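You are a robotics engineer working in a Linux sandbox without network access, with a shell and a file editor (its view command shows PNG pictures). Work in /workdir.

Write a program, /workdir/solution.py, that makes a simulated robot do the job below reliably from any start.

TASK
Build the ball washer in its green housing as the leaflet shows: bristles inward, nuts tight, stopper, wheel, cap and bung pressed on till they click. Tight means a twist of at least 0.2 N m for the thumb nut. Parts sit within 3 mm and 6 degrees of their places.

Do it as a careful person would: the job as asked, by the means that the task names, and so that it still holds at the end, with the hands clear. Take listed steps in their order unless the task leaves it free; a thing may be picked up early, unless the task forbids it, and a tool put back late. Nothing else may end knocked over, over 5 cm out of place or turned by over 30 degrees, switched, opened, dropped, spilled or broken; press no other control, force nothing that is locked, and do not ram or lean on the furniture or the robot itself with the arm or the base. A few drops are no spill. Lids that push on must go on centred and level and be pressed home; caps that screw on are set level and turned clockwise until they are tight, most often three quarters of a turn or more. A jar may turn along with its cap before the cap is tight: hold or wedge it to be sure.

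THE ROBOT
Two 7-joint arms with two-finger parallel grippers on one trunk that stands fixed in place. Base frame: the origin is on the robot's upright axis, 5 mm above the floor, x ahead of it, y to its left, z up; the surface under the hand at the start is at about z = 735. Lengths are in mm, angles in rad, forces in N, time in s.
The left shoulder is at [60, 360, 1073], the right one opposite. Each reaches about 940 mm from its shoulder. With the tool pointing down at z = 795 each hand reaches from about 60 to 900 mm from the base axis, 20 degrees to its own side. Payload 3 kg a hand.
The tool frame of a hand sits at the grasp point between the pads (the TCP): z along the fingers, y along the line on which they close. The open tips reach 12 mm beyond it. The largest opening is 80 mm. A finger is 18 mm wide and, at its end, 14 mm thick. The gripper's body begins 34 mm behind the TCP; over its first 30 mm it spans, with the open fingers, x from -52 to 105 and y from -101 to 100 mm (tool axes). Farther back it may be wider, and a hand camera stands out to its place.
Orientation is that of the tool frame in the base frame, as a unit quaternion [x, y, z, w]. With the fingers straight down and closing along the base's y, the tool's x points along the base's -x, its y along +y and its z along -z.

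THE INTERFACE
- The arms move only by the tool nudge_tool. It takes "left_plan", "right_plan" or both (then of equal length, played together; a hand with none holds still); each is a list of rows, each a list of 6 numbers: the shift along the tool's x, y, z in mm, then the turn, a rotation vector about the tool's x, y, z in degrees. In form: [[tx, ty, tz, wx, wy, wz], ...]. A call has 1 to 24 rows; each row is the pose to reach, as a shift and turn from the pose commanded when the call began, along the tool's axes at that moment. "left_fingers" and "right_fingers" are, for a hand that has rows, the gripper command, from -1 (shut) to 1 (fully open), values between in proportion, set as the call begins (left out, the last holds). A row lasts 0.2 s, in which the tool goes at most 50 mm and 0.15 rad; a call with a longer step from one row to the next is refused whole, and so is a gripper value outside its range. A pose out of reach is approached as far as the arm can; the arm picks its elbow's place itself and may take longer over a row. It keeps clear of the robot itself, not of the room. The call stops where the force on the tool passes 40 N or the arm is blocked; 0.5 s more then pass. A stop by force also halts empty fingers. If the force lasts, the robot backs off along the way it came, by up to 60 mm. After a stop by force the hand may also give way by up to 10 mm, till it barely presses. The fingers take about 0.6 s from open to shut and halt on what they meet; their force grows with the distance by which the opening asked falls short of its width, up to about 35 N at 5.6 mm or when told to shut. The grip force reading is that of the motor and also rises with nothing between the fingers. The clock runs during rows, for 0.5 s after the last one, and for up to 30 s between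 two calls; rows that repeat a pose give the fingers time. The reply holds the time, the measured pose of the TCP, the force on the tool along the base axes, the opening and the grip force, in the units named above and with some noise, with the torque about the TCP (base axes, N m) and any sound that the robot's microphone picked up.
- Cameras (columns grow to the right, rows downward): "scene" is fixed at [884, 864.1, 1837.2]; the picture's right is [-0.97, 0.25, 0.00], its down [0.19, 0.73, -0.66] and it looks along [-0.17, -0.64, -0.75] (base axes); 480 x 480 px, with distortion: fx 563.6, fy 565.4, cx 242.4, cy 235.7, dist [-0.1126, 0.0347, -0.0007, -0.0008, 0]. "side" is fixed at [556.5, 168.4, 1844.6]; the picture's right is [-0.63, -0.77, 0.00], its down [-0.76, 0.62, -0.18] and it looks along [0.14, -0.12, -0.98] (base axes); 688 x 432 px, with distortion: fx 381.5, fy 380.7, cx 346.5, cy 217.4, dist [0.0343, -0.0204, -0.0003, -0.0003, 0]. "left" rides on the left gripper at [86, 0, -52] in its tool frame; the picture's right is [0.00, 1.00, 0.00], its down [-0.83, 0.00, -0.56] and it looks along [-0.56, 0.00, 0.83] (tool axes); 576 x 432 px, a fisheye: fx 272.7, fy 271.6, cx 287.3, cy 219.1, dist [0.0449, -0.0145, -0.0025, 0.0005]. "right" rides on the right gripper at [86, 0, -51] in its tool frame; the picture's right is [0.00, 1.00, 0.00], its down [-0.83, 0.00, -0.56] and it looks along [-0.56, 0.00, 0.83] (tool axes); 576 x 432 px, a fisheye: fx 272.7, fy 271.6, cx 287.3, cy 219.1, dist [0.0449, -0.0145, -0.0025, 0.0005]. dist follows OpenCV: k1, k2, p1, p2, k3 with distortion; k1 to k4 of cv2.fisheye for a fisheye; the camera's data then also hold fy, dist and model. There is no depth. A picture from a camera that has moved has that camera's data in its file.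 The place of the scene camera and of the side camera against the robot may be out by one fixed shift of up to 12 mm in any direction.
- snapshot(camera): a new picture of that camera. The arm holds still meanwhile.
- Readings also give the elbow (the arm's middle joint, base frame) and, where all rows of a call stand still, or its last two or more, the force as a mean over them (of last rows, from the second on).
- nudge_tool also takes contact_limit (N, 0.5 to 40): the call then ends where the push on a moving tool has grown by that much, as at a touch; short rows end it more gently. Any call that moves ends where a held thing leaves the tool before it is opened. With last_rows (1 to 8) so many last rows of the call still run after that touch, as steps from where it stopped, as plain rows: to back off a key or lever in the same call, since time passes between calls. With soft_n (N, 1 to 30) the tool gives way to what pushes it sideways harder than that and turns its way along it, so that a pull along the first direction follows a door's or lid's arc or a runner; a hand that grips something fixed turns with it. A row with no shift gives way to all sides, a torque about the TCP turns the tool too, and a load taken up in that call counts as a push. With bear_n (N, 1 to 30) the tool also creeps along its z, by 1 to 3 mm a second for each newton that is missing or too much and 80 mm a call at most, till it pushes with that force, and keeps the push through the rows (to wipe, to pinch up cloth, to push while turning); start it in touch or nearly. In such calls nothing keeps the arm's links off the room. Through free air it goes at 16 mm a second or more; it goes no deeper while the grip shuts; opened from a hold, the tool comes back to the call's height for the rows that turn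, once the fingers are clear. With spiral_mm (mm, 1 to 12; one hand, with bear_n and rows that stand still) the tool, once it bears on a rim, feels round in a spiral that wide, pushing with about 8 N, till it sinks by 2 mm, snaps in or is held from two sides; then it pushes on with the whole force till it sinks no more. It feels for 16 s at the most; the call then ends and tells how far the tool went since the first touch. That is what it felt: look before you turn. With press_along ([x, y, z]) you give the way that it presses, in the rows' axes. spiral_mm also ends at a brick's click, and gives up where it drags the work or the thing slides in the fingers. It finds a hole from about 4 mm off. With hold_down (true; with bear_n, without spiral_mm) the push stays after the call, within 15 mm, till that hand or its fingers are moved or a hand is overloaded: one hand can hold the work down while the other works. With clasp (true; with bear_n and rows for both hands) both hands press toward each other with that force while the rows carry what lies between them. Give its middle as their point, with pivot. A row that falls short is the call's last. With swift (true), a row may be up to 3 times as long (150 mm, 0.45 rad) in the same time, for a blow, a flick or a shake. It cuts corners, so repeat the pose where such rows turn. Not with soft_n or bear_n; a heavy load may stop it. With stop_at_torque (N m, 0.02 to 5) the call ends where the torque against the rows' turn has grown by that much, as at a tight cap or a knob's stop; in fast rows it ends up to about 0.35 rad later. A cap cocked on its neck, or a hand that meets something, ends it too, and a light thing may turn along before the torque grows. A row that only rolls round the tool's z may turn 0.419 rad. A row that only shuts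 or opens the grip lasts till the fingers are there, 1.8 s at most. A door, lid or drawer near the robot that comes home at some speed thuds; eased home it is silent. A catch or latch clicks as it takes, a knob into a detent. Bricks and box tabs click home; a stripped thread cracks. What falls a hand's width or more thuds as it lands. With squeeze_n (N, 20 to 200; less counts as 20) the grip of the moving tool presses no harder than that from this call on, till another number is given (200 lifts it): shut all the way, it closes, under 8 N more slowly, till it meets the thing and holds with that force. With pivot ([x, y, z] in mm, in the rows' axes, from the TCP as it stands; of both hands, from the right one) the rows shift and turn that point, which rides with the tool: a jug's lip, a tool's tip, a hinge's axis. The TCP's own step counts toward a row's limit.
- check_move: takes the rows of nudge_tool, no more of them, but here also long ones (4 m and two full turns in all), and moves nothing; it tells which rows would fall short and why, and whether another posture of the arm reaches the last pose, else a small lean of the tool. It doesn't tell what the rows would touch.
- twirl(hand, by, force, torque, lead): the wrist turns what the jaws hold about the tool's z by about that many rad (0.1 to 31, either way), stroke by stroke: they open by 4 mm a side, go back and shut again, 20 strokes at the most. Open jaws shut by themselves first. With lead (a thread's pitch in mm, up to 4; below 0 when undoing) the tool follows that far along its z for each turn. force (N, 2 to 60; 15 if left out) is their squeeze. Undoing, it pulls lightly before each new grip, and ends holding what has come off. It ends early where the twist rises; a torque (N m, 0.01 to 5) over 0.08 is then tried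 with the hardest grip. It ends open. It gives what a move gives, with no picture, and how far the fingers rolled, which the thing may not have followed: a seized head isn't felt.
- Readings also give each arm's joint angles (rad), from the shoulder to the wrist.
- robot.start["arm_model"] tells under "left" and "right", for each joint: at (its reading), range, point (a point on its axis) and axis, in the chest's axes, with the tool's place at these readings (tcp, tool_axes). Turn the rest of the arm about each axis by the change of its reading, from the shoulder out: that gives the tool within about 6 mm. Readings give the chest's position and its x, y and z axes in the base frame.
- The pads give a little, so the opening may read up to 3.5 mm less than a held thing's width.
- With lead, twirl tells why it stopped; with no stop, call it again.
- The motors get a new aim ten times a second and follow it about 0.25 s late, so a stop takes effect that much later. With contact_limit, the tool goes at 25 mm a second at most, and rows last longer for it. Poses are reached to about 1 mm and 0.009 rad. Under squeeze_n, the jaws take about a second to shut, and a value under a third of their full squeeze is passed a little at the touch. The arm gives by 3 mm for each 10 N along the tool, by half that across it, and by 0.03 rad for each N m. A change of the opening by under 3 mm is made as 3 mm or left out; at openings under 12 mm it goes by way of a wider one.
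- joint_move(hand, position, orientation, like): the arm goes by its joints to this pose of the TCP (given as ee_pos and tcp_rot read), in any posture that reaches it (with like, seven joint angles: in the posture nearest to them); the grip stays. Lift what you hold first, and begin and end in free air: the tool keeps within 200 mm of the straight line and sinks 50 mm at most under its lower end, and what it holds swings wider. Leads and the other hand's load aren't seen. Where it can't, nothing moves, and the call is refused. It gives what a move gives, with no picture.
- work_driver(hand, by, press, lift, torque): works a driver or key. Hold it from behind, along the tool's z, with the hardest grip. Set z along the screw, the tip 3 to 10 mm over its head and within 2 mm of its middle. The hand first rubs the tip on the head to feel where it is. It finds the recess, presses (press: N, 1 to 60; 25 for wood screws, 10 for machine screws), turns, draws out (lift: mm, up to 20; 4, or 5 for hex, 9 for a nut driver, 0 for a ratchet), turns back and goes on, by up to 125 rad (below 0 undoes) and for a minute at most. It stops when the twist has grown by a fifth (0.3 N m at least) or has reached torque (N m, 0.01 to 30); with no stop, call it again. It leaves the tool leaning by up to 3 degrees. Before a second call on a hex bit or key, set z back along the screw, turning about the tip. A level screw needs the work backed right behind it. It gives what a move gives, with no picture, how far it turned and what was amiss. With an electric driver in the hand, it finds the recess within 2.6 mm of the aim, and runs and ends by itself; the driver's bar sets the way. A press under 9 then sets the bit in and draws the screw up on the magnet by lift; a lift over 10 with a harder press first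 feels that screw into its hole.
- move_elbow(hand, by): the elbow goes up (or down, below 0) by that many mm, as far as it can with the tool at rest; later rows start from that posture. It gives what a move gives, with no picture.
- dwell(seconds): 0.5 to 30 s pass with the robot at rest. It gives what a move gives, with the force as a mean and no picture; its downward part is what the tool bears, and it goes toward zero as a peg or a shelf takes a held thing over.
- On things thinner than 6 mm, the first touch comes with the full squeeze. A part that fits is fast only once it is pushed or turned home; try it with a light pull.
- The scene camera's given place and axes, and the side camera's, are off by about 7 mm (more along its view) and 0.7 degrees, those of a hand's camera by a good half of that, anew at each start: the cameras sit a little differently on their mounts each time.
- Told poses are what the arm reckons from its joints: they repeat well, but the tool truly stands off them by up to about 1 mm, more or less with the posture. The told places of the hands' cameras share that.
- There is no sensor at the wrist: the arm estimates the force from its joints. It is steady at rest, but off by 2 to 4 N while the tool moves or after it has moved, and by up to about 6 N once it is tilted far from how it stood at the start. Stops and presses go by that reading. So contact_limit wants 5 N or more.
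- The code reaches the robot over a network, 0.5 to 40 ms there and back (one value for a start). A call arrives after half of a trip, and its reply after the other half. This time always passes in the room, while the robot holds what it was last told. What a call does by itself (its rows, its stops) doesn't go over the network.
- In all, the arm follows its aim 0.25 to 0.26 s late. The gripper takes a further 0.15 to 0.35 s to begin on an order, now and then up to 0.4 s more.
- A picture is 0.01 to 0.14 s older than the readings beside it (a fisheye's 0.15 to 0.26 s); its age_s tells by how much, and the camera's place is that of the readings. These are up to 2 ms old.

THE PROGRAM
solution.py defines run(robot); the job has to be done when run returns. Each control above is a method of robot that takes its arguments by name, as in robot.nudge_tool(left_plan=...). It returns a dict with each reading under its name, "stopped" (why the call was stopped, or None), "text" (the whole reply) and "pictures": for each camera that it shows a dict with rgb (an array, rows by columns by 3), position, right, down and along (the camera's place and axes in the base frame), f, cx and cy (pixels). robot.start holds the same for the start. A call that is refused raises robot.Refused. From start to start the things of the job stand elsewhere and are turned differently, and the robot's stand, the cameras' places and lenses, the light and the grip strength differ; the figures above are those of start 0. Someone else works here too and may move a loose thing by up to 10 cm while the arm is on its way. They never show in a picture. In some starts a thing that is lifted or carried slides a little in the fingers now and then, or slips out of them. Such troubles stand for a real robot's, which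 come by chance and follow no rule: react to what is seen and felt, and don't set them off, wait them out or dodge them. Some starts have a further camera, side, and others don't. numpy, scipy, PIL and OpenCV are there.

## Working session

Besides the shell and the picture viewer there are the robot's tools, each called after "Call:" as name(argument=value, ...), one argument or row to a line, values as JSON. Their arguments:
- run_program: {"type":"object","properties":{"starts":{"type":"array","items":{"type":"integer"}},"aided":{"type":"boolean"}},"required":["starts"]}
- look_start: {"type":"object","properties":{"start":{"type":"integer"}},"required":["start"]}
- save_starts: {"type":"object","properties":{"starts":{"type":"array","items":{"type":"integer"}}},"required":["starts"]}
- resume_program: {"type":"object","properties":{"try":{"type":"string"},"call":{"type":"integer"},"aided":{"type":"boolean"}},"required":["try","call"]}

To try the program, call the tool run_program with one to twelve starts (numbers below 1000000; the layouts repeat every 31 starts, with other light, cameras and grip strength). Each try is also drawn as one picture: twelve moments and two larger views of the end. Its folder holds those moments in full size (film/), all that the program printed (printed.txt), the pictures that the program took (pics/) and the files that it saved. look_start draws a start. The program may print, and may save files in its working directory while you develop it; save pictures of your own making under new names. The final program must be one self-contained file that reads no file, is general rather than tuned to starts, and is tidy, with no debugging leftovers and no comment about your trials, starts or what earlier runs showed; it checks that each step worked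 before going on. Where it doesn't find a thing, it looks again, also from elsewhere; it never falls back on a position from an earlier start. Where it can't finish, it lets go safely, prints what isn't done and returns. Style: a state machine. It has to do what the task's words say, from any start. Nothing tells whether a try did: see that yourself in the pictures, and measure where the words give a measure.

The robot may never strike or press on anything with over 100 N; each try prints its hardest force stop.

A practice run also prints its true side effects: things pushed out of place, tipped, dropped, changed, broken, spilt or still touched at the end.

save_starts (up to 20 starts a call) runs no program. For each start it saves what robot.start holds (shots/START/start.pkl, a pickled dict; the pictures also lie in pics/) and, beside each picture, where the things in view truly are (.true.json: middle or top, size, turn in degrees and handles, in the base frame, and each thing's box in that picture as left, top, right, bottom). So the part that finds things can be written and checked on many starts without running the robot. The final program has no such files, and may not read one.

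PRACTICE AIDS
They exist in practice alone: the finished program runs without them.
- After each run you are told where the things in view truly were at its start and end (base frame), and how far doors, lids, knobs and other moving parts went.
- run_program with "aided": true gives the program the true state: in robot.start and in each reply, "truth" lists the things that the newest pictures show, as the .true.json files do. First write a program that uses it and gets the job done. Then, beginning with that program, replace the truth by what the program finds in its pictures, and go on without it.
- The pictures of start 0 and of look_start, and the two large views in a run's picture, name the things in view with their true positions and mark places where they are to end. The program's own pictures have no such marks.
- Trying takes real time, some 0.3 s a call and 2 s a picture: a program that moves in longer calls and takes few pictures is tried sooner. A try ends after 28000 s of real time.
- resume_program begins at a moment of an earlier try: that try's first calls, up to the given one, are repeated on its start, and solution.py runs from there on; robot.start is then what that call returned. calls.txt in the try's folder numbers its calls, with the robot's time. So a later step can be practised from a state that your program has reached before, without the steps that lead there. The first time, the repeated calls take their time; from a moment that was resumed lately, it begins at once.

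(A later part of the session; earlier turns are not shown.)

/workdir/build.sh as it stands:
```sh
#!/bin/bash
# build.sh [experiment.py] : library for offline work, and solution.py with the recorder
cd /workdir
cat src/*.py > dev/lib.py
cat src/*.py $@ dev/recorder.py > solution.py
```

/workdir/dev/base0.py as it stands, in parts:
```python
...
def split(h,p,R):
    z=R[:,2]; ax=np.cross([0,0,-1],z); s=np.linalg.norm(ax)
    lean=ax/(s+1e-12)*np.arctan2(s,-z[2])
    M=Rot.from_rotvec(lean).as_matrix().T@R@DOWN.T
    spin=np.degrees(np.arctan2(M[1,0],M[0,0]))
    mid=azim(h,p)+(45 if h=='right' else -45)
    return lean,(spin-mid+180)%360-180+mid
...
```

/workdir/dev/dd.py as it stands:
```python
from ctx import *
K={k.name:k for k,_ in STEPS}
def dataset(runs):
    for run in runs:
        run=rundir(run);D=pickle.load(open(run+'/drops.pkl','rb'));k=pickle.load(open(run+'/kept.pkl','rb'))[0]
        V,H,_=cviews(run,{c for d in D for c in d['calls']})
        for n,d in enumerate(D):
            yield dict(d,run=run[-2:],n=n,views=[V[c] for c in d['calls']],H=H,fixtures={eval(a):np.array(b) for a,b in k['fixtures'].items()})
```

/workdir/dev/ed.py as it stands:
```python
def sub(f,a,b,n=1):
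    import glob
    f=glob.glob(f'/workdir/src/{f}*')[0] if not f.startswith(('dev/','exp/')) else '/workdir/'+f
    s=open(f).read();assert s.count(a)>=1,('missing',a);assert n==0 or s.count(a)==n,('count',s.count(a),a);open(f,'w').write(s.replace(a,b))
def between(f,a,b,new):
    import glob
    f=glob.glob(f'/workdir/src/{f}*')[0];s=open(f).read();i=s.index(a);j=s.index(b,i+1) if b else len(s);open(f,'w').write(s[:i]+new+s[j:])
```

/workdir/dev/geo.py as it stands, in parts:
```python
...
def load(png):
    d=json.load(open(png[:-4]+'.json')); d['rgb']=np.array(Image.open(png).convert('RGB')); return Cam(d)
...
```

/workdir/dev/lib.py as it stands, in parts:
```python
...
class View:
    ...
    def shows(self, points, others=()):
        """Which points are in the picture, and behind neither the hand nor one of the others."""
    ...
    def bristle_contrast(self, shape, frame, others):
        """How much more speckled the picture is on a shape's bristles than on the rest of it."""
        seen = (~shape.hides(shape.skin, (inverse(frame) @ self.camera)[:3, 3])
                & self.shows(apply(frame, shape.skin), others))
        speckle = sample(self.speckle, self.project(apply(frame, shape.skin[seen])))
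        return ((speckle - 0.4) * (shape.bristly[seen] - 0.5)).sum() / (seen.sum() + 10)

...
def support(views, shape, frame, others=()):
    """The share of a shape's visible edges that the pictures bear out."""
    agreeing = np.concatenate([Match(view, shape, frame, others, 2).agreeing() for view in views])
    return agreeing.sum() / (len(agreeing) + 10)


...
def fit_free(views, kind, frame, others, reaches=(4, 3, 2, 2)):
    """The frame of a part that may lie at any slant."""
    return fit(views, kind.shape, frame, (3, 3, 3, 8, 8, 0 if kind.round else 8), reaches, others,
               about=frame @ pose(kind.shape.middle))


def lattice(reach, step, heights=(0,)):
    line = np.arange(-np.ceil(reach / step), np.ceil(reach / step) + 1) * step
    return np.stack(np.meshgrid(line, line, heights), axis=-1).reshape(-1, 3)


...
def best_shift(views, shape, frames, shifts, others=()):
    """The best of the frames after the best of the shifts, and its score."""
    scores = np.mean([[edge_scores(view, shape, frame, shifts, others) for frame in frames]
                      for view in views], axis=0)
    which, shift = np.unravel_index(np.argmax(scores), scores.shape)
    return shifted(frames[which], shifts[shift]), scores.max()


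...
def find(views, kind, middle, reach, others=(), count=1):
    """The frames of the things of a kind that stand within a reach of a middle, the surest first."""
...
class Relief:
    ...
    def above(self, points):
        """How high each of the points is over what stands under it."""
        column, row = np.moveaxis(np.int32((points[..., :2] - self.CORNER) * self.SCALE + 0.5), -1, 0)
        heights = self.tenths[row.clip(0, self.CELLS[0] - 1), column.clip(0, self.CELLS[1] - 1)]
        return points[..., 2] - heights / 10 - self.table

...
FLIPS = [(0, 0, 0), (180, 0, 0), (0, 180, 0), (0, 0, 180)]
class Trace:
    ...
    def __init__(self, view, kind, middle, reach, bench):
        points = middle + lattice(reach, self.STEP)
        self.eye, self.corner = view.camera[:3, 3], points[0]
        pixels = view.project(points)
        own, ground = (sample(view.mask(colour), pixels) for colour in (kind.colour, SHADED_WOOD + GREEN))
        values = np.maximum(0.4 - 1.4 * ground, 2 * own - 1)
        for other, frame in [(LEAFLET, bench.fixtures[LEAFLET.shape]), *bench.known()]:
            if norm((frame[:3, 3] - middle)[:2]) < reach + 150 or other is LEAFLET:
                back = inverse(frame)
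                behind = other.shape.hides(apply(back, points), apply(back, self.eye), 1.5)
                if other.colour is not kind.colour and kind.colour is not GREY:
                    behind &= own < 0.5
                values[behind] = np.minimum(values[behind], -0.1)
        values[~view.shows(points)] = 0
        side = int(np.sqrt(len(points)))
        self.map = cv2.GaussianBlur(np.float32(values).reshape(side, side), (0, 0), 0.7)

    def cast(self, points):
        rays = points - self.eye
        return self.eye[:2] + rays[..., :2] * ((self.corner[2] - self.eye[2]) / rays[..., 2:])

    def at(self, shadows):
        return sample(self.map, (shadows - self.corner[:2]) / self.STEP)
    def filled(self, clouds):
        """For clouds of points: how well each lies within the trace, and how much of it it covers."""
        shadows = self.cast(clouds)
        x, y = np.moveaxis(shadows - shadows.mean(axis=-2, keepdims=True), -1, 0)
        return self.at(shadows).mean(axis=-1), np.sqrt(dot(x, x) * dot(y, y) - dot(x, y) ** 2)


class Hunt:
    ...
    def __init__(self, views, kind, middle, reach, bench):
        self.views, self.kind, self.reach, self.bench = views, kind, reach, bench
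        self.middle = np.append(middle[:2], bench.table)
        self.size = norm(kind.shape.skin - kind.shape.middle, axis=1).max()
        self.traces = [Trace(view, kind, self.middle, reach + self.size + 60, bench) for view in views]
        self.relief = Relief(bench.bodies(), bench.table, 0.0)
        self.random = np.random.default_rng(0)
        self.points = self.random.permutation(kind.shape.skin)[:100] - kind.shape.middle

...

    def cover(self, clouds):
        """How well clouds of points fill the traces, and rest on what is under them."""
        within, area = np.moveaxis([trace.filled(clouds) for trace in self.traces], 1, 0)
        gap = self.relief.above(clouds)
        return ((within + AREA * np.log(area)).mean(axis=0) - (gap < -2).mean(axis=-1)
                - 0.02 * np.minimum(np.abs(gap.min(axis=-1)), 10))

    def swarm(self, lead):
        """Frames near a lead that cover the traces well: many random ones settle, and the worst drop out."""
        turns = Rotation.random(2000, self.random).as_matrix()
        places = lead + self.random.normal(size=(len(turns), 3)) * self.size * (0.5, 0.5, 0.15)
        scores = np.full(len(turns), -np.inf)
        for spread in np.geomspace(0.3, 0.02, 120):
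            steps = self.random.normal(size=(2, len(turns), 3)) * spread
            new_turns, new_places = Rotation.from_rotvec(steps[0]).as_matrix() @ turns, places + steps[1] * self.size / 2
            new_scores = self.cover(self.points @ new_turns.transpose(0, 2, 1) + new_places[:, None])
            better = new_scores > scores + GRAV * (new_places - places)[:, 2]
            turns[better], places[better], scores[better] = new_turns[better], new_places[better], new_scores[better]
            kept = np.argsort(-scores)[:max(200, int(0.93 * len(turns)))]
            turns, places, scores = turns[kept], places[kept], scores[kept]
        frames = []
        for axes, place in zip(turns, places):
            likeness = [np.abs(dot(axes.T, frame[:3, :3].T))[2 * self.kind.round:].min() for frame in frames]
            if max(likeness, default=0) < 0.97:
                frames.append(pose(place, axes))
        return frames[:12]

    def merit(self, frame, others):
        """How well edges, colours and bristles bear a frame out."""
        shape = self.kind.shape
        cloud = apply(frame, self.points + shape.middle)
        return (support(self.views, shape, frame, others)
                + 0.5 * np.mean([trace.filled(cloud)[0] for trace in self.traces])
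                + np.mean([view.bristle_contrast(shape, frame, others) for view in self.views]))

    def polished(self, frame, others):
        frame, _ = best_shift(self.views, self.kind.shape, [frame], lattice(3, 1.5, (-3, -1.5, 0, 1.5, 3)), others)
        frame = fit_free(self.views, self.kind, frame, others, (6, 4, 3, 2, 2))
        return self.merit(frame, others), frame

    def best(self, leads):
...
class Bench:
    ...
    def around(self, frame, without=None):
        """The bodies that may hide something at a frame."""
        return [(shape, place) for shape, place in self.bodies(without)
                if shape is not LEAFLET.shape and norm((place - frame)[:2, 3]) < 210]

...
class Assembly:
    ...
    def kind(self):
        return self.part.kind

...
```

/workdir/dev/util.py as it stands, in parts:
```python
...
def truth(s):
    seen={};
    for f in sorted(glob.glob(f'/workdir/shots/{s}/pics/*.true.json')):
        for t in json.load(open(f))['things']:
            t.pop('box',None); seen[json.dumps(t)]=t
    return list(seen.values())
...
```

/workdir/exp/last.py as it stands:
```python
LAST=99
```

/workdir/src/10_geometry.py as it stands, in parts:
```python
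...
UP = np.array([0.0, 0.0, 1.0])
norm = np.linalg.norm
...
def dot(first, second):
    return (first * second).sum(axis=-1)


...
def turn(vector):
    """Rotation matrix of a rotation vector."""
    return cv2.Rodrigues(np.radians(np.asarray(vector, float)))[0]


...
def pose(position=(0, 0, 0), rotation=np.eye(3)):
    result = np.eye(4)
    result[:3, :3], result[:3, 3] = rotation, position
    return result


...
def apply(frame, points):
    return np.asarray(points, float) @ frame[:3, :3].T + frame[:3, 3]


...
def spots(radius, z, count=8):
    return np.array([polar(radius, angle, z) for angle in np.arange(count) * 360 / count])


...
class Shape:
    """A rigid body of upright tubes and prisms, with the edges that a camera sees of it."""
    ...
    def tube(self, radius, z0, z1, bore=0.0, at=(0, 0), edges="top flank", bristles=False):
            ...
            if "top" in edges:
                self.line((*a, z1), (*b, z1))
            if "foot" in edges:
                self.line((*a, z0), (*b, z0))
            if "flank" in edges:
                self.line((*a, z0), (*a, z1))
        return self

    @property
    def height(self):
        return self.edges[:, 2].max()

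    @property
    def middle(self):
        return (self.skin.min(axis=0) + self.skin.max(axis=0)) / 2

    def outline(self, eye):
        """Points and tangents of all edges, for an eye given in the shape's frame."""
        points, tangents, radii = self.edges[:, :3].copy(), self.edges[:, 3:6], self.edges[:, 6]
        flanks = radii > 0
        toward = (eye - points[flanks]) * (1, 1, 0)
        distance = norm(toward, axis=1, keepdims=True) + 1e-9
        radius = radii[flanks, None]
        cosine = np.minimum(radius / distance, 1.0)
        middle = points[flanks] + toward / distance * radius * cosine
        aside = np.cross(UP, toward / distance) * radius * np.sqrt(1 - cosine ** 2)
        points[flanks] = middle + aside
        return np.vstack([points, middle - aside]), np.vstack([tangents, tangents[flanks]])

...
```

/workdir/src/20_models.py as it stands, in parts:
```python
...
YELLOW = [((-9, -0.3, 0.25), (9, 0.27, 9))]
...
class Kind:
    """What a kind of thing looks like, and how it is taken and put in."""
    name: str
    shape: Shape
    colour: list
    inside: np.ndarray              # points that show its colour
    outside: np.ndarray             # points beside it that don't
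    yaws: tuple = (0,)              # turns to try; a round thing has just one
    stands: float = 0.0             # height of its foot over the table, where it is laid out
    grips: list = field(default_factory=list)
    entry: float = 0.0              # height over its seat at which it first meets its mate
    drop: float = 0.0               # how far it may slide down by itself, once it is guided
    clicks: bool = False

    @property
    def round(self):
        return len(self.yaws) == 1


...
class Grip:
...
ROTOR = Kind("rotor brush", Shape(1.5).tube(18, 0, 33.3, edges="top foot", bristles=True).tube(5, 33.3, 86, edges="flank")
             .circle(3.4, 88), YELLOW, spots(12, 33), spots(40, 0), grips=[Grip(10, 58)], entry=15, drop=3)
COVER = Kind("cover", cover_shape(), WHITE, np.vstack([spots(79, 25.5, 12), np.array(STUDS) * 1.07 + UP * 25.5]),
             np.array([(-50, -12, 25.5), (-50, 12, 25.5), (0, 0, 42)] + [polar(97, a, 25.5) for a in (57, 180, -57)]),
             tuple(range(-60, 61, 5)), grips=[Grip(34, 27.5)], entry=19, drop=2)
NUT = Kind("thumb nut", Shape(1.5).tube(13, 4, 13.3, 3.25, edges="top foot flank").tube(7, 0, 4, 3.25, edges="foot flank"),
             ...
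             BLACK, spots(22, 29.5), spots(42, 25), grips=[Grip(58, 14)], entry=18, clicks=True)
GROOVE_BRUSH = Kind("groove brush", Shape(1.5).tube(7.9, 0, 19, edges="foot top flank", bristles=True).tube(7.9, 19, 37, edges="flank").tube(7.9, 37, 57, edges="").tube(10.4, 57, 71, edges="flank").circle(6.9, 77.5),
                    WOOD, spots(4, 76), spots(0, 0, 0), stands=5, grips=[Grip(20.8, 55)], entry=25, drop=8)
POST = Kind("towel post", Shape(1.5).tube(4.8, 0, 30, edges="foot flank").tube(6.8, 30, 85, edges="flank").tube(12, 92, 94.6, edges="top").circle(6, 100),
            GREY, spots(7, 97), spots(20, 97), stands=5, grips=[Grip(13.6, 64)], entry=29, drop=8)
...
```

View /workdir/v/a.png

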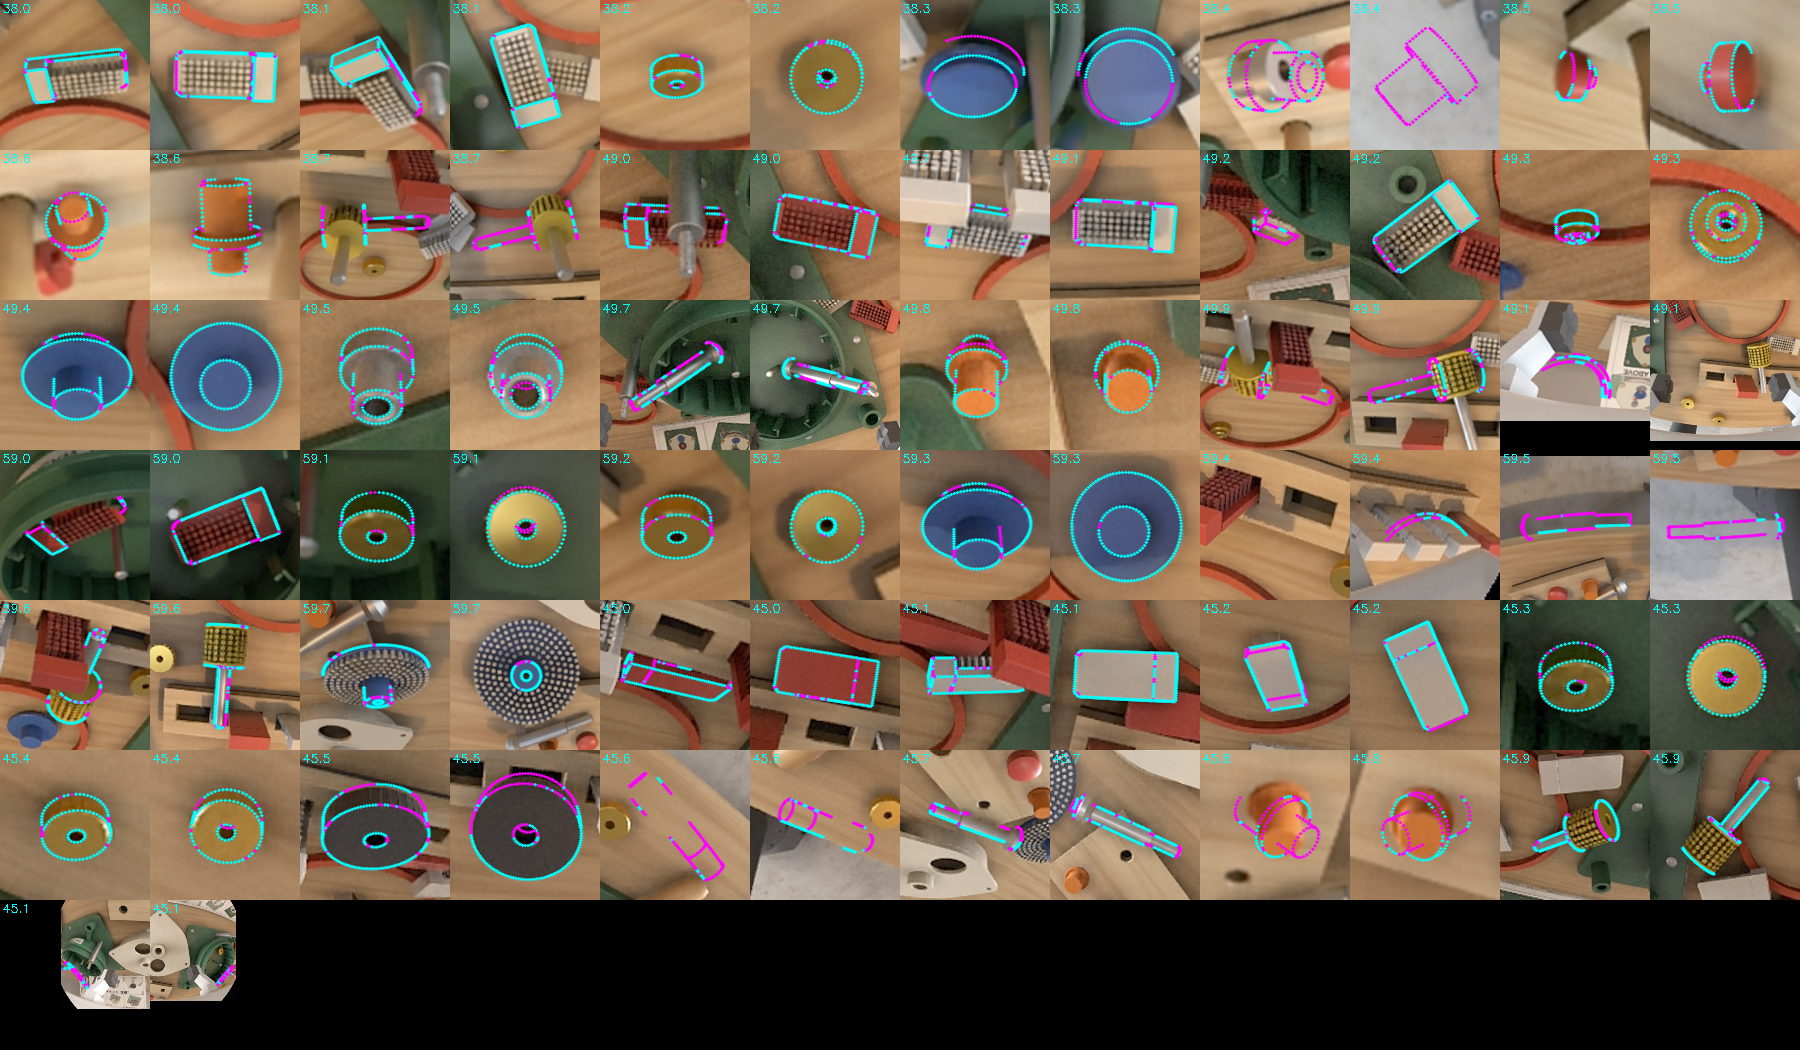

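```bash
cd /workdir/dev && python - <<'E'
from ed import *
between('55','        values[~view.shows(points)] = 0','    def cast','''        side = int(np.sqrt(len(points)))
        values, unseen = np.float32(values).reshape(side, side), ~view.shows(points).reshape(side, side)
        patch = cv2.getStructuringElement(cv2.MORPH_ELLIPSE, (int(2.5 * kind.shape.size / self.STEP) | 1,) * 2)
        values[cv2.morphologyEx(np.uint8((values > -0.3) | unseen), cv2.MORPH_OPEN, patch) > 0] = -0.5
        values[unseen] = 0
        self.map = cv2.GaussianBlur(values, (0, 0), 0.7)

''')
sub('55','''        shadows = self.cast(clouds)
        x, y = np.moveaxis(shadows - shadows.mean(axis=-2, keepdims=True), -1, 0)
''','''        shadows = self.cast(clouds)
        x, y = np.moveaxis(shadows - shadows.mean(axis=-2, keepdims=True), -1, 0) * (self.eye - clouds)[..., 2]
''')
sub('55','self.size = norm(kind.shape.skin - kind.shape.middle, axis=1).max()','self.size = kind.shape.size')
sub('10','''    def outline(self, eye):''','''    @property
    def size(self):
        return norm(self.skin - self.middle, axis=1).max()

    def outline(self, eye):''')
sub('55','''- kind.shape.middle

    def leads''','''- kind.shape.middle
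        self.coloured = (self.points + kind.shape.middle)[:, 2] < kind.coloured

    def leads''')
between('55','    def cover(self, clouds):',None,'''    def cover(self, clouds):
        """How well clouds of points fill the traces, and rest on what is under them."""
        within, area = np.moveaxis([trace.filled(clouds[:, self.coloured]) for trace in self.traces], 1, 0)
        gap = self.relief.above(clouds)
        return ((within + AREA * np.log(area)).mean(axis=0) - (gap < -2).mean(axis=-1)
                - 0.02 * np.abs(np.maximum(gap.min(axis=-1), -10)))

    def swarm(self, lead):
        """Frames near a lead that cover the traces well: many random ones settle, and the worst drop out."""
        turns = Rotation.random(2000, self.random).as_matrix()
        places = (lead - turns @ self.points[self.coloured].mean(axis=0)
                  + self.random.normal(size=(len(turns), 3)) * self.size * (0.4, 0.4, 0.15))
        scores = np.full(len(turns), -np.inf)
        for spread in np.geomspace(0.3, 0.02, 120):
            steps = self.random.normal(size=(2, len(turns), 3)) * spread
            new_turns, new_places = Rotation.from_rotvec(steps[0]).as_matrix() @ turns, places + steps[1] * self.size / 2
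            new_scores = self.cover(self.points @ new_turns.transpose(0, 2, 1) + new_places[:, None])
            better = new_scores > scores + GRAV * (new_places - places)[:, 2]
            turns[better], places[better], scores[better] = new_turns[better], new_places[better], new_scores[better]
            kept = np.argsort(-scores)[:max(200, int(0.95 * len(turns)))]
            turns, places, scores = turns[kept], places[kept], scores[kept]
        return [pose(place - axes @ self.kind.shape.middle, axes) for axes, place in zip(turns, places)]

    def on_edges(self, frame):
        return best_shift(self.views, self.kind.shape, [frame], lattice(3, 1.5, (-3, -1.5, 0, 1.5, 3)))

    def likely(self, frames):
        """Those frames that lie best on edges, and differ in their slant."""
        chosen = []
        for frame, _ in sorted(map(self.on_edges, frames), key=lambda entry: -entry[1]):
            if all(np.abs(dot(frame.T[:3], other.T[:3]))[2 * self.kind.round:].min() < 0.97 for other in chosen):
                chosen.append(frame)
        return chosen[:8]

    def variants(self, frame):
        """The frame and its look-alikes, each fitted, with how well edges, colours and bristles bear it out."""
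        shape, others = self.kind.shape, self.bench.around(frame)
        for flip in FLIPS[:2 if self.kind.round else 4]:
            variant, _ = self.on_edges(frame @ pose(shape.middle, turn(flip)) @ pose(-shape.middle))
            variant = fit_free(self.views, self.kind, variant, others, (6, 4, 3, 2, 2))
            cloud = apply(variant, self.points[self.coloured] + shape.middle)
            yield (support(self.views, shape, variant, others)
                   + 0.3 * np.mean([trace.filled(cloud)[0] for trace in self.traces])
                   + np.mean([view.bristle_contrast(shape, variant, others) for view in self.views])), variant

    def best(self, leads):
        """The merit and the frame of what is likeliest: standing anywhere, or lying near a lead."""
        frames = [frame for lead in leads for frame in self.likely(self.swarm(lead))]
        for lead in leads:
            foot = lead - UP * self.relief.above(lead)
            frames += find(self.views, self.kind, foot, self.size + 10)
        found = [entry for frame in frames for entry in self.variants(frame)]
        for _, frame in sorted(found, key=lambda entry: -entry[0])[:3]:
            found += self.variants(frame)
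        self.found = found  #dev
        return max(found, key=lambda entry: entry[0], default=(0.0, None))
AREA,GRAV=0.6,0.012
''')
sub('20','''    clicks: bool = False
''','''    clicks: bool = False
    coloured: float = np.inf        # the height up to which it has its colour
''')
sub('20','entry=15, drop=3)','entry=15, drop=3, coloured=33.5)')
between('20','GROOVE_BRUSH = Kind','POST = Kind','''GROOVE_BRUSH = Kind("groove brush", Shape(1.5).tube(7.9, 0, 19, edges="foot top flank", bristles=True).tube(7.9, 19, 40, edges="flank").tube(8.5, 40, 46, edges="flank").tube(9.4, 46, 54, edges="flank").tube(10.4, 54, 71, edges="flank").tube(6.9, 71, 77.5, edges="top"),
                    YELLOW, spots(6, 12), spots(20, 0), stands=5, grips=[Grip(20.8, 55)], entry=25, drop=8, coloured=19.5)
''')
sub('20','tuple(range(-60, 61, 5))','tuple(range(0, 360, 5))')
E
cd .. && ./build.sh exp/last.py && cd dev && time python t_hunt.py 2>&1 | tail -20
```

```text
38.0 soft b 0.92/0.83 s0.76 t90/90 e1.0 5s; 38.1 soft b 0.89/0.65 s0.79 t92/90 e1.4 5s; 38.2 thumb  0.97/0.78 s0.82 t1/0 e0.8 3s; 38.3 stoppe 0.85/0.71 s0.67 t170 15s; 38.4 bearin 0.72/0.30 s0.74 t74/74 e0.6 3s; 38.5 cap 0.49/0.48 s0.53 t11 12s; 38.6 bung 0.81/0.52 s0.64 t102 11s; 38.7 rotor  1.06/0.53 s0.82 t24/24 e1.4 5s; 49.0 stiff  0.89/0.71 s0.69 t92/91 e0.8 5s; 49.1 soft b 0.93/0.75 s0.77 t89/90 e1.9 4s; 49.2 soft b 0.84/0.78 s0.83 t92/90 e0.4 6s; 49.3 thumb  0.76/0.73 s0.68 t177/180 e1.1 4s; 49.4 stoppe 1.20/0.79 s0.91 t1 11s; 49.5 bearin 0.71/0.46 s0.69 t178/180 e1.4 5s; 49.7 towel  0.69/0.48 s0.62 t128/128 e2.5 3s; 49.8 bung 0.93/0.63 s0.73 t1 11s; 49.9 rotor  1.03/0.62 s0.78 t81/81 e1.3 3s; 49.10 seal r 1.13/1.12 s0.93 t0 17s; 59.0 stiff  0.97/0.82 s0.74 t85/90 e2.7 5s; 59.1 thumb  0.79/0.66 s0.73 t4/0 e0.5 3s; 59.2 thumb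  0.93/0.73 s0.82 t5/0 e1.1 3s; 59.3 stoppe 1.04/0.66 s0.87 t0 12s; 59.4 wheel 0.76/0.44 s0.68 t163 16s; 59.5 towel  0.63/0.49 s0.52 t90/90 e2.9 5s; 59.6 rotor  0.98/0.59 s0.76 t84/84 e0.9 4s; 59.7 floor  0.83/0.48 s0.74 t16/16 e0.8 4s; 45.0 stiff  1.02/0.90 s0.73 t89/90 e0.6 7s; 45.1 soft b 1.08/0.94 s0.83 t80/80 e0.6 8s; 45.2 soft b 1.03/0.97 s0.73 t93/90 e1.4 5s; 45.3 thumb  0.82/0.68 s0.75 t5/0 e0.7 3s; 45.4 thumb  0.98/0.75 s0.84 t3/0 e0.7 3s; 45.5 wheel 0.80/0.59 s0.68 t2 14s; 45.6 groove 0.73/0.42 s0.68 t96/97 e0.8 3s; 45.7 towel  0.79/0.53 s0.61 t91/90 e2.7 2s; 45.8 bung 0.62/0.61 s0.43 t37 7s; 45.9 rotor  1.13/0.61 s0.83 t101/100 e0.6 4s; 45.10 cover 1.19/0.81 s0.88 t0/0 e1.0 10s
real	2m24.355s
user	4m17.674s
sys	0m1.542s
```

```bash
cd /workdir/dev && cat rec.py slides.py && python - <<'E'
import pickle,numpy as np
from util import truth
L=pickle.load(open('/workdir/runs/025_start40/rec.pkl','rb'))
for i,(n,k,r) in enumerate(L):
    if 'snap' in r.get('text','').replace('snapshot',''): print(i,n,{a:b for a,b in k.items() if 'plan' not in a},[a for a in r if not a.startswith(('left','right','chest'))],[l for l in r['text'].split('\n') if not l.startswith(('left','right','chest'))])
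import glob
rows=[]
for s in sorted(int(p.split('/')[-1]) for p in glob.glob('/workdir/shots/*')):
    T=truth(s);b=[t for t in T if t['name'] in('stiff brush','soft brush')];c=[t for t in T if 'cover' in t['name']]
    if len(b)<2: continue
    P=np.array([t['centre'] for t in T]);B=np.array(sorted([t['centre'] for t in b],key=lambda p:p[1]));d=B[-1]-B[0]
    rows.append((s,np.degrees(np.arctan2(d[1],d[0]))-90,P[:,0].min(),P[:,0].max(),P[:,1].min(),P[:,1].max()))
R=np.array(rows);print(np.percentile(R[:,1:],[0,2,50,98,100],axis=0).round(0));print(R[np.argsort(R[:,4])[:3]].round(0),R[np.argsort(-R[:,5])[:3]].round(0))
E
```

```text
from meas import *
import glob,os
from PIL import Image
def rundir(r):
    return r if os.path.isdir(r) else (sorted(glob.glob(f'/workdir/runs/*{r}')) or sorted(glob.glob(f'/workdir/runs/{r}*')))[-1]
def load_rec(run):
    run=rundir(run)
    L=pickle.load(open(run+'/rec.pkl','rb'))
    F=sorted((f for f in glob.glob(run+'/pics/*.png')),key=lambda f:int(os.path.basename(f).split('_')[0]))
    n=sum(len(l[2].get('pictures',{})) for l in L[1:])
    rest=F[len(F)-n:] if n<=len([f for f in F if '/000_' not in f]) else [f for f in F if '/000_' not in f]
    for k,p in L[0][2]['pictures'].items(): p['file']=f'{run}/pics/000_{k}.png'
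    for l in L[1:]:
        for k,p in l[2].get('pictures',{}).items():
            if rest: p['file']=rest.pop(0); assert p['file'].endswith(k+'.png')
    return L
def with_rgb(rep):
    rep=dict(rep);rep['pictures']={k:dict(p,rgb=np.asarray(Image.open(p['file']).convert('RGB'))) for k,p in rep.get('pictures',{}).items()};return rep
class End(BaseException): pass
class Replay:
    class Refused(Exception): pass
    def __init__(s,run,stop=10**9): s.log=load_rec(run);s.i=0;s.start=with_rgb(s.log[0][2]);s.stop=stop
    def __getattr__(s,name):
        def call(**kw):
            if s.i+1>=min(len(s.log),s.stop+1): raise End('end')
            s.i+=1;n,k,rep=s.log[s.i]
            if n!=name: raise End(f'diverged at {s.i}: {name} vs {n}')
            if 'refused' in rep: raise s.Refused(rep['refused'])
            return with_rgb(rep)
        return call
def rec_views(run,only=None):
    R=Replay(run);arms={};V=[]
    for n in('right','left'):
        i=[i for i,l in enumerate(R.log) if l[0]=='snapshot' and l[1]['camera']==n][0];R.i=i-1
        st=R.start;R.start=[l[2] for l in R.log[:i] if n+'_ee_pos' in l[2]][-1];arms[n]=Arm(R,n);R.start=st
    for i,(n,kw,rep) in enumerate(R.log):
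        if n=='snapshot' and kw['camera'] in arms:
            if only is not None and i not in only: continue
            R.i=i-1;a=arms[kw['camera']];v=a.look();v.hand=a.name;v.call=i;v.raw=with_rgb(rep)['pictures'][a.name]['rgb'];V.append(v)
        else:
            for a in arms.values():
                if a.name+'_ee_pos' in rep: a.read(rep)
    return V
import sys,glob
from rec import *
for run in sorted(glob.glob(f'/workdir/runs/{sys.argv[1]}*')):
    L=pickle.load(open(run+'/rec.pkl','rb'));S=pickle.load(open(run+'/states.pkl','rb'))
    for a,s in enumerate(S):
        if s['tag']!='width': continue
        end=[t['call'] for t in S[a:] if t['tag'] in('insert',)];end=end[0] if end else len(L)
        h='left' if 'left_plan' in L[s['call']][1] else 'right';prev=None
        for i in range(s['call'],end):
            r=L[i][2]
            if h+'_ee_pos' not in r: continue
            tool=pose(r[h+'_ee_pos'],Rotation.from_quat(r[h+'_tcp_rot']).as_matrix())
            T=[t for t in r.get('truth',[]) if s['kind'] in t['name']]
            if not T: continue
            t=min(T,key=lambda t:norm(t['centre']-tool[:3,3]));p=apply(inverse(tool),t['centre'])
            if prev is not None and 1.9<norm(p-prev[0])<40 and L[i][0]!='snapshot': print(run[-7:],s['kind'],i,(tool[:3,:3]@(p-prev[0])).round(1),(p-prev[0]).round(1),'tilt',prev[1],t['tilt'],r[h+'_width'])
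            prev=p,t['tilt']
1204 nudge_tool {'bear_n': 30, 'press_along': [0.16842671541006757, 0.011681217358436989, 0.9856449617875603]} ['stopped', 'text', 'clock', 'heard', 'truth', 'pictures'] ['clock: 1992.8', 'heard: snap']
1282 nudge_tool {'bear_n': 30, 'press_along': [0.14540499827184222, 0.005777840821684088, 0.989355347199885]} ['stopped', 'text', 'clock', 'heard', 'truth', 'pictures'] ['clock: 2093.7', 'heard: snap']
1407 nudge_tool {'bear_n': 30, 'press_along': [0.14120891923704262, 0.00664632566995783, 0.989957507917888]} ['stopped', 'text', 'clock', 'heard', 'truth', 'pictures'] ['clock: 2264.0', 'heard: snap']
1452 nudge_tool {'bear_n': 30, 'press_along': [0.2601357501365303, -0.018316066166688988, 0.9653983184266907]} ['stopped', 'text', 'clock', 'heard', 'truth', 'pictures'] ['clock: 2330.2', 'heard: snap']
[[ -39.  327.  812. -785.    7.]
 [ -18.  495.  828. -585.  262.]
 [  -5.  543.  861. -456.  382.]
 [  14.  576.  929. -260.  572.]
 [  14.  591.  933. -260.  573.]]
[[  50.  -39.  327.  896. -785.    7.]
 [  78.  -13.  495.  880. -585.  262.]
 [ 109.  -13.  495.  880. -585.  262.]] [[   8.    3.  564.  839. -301.  573.]
 [ 101.    3.  564.  839. -301.  573.]
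 [  70.    3.  565.  839. -301.  572.]]
```

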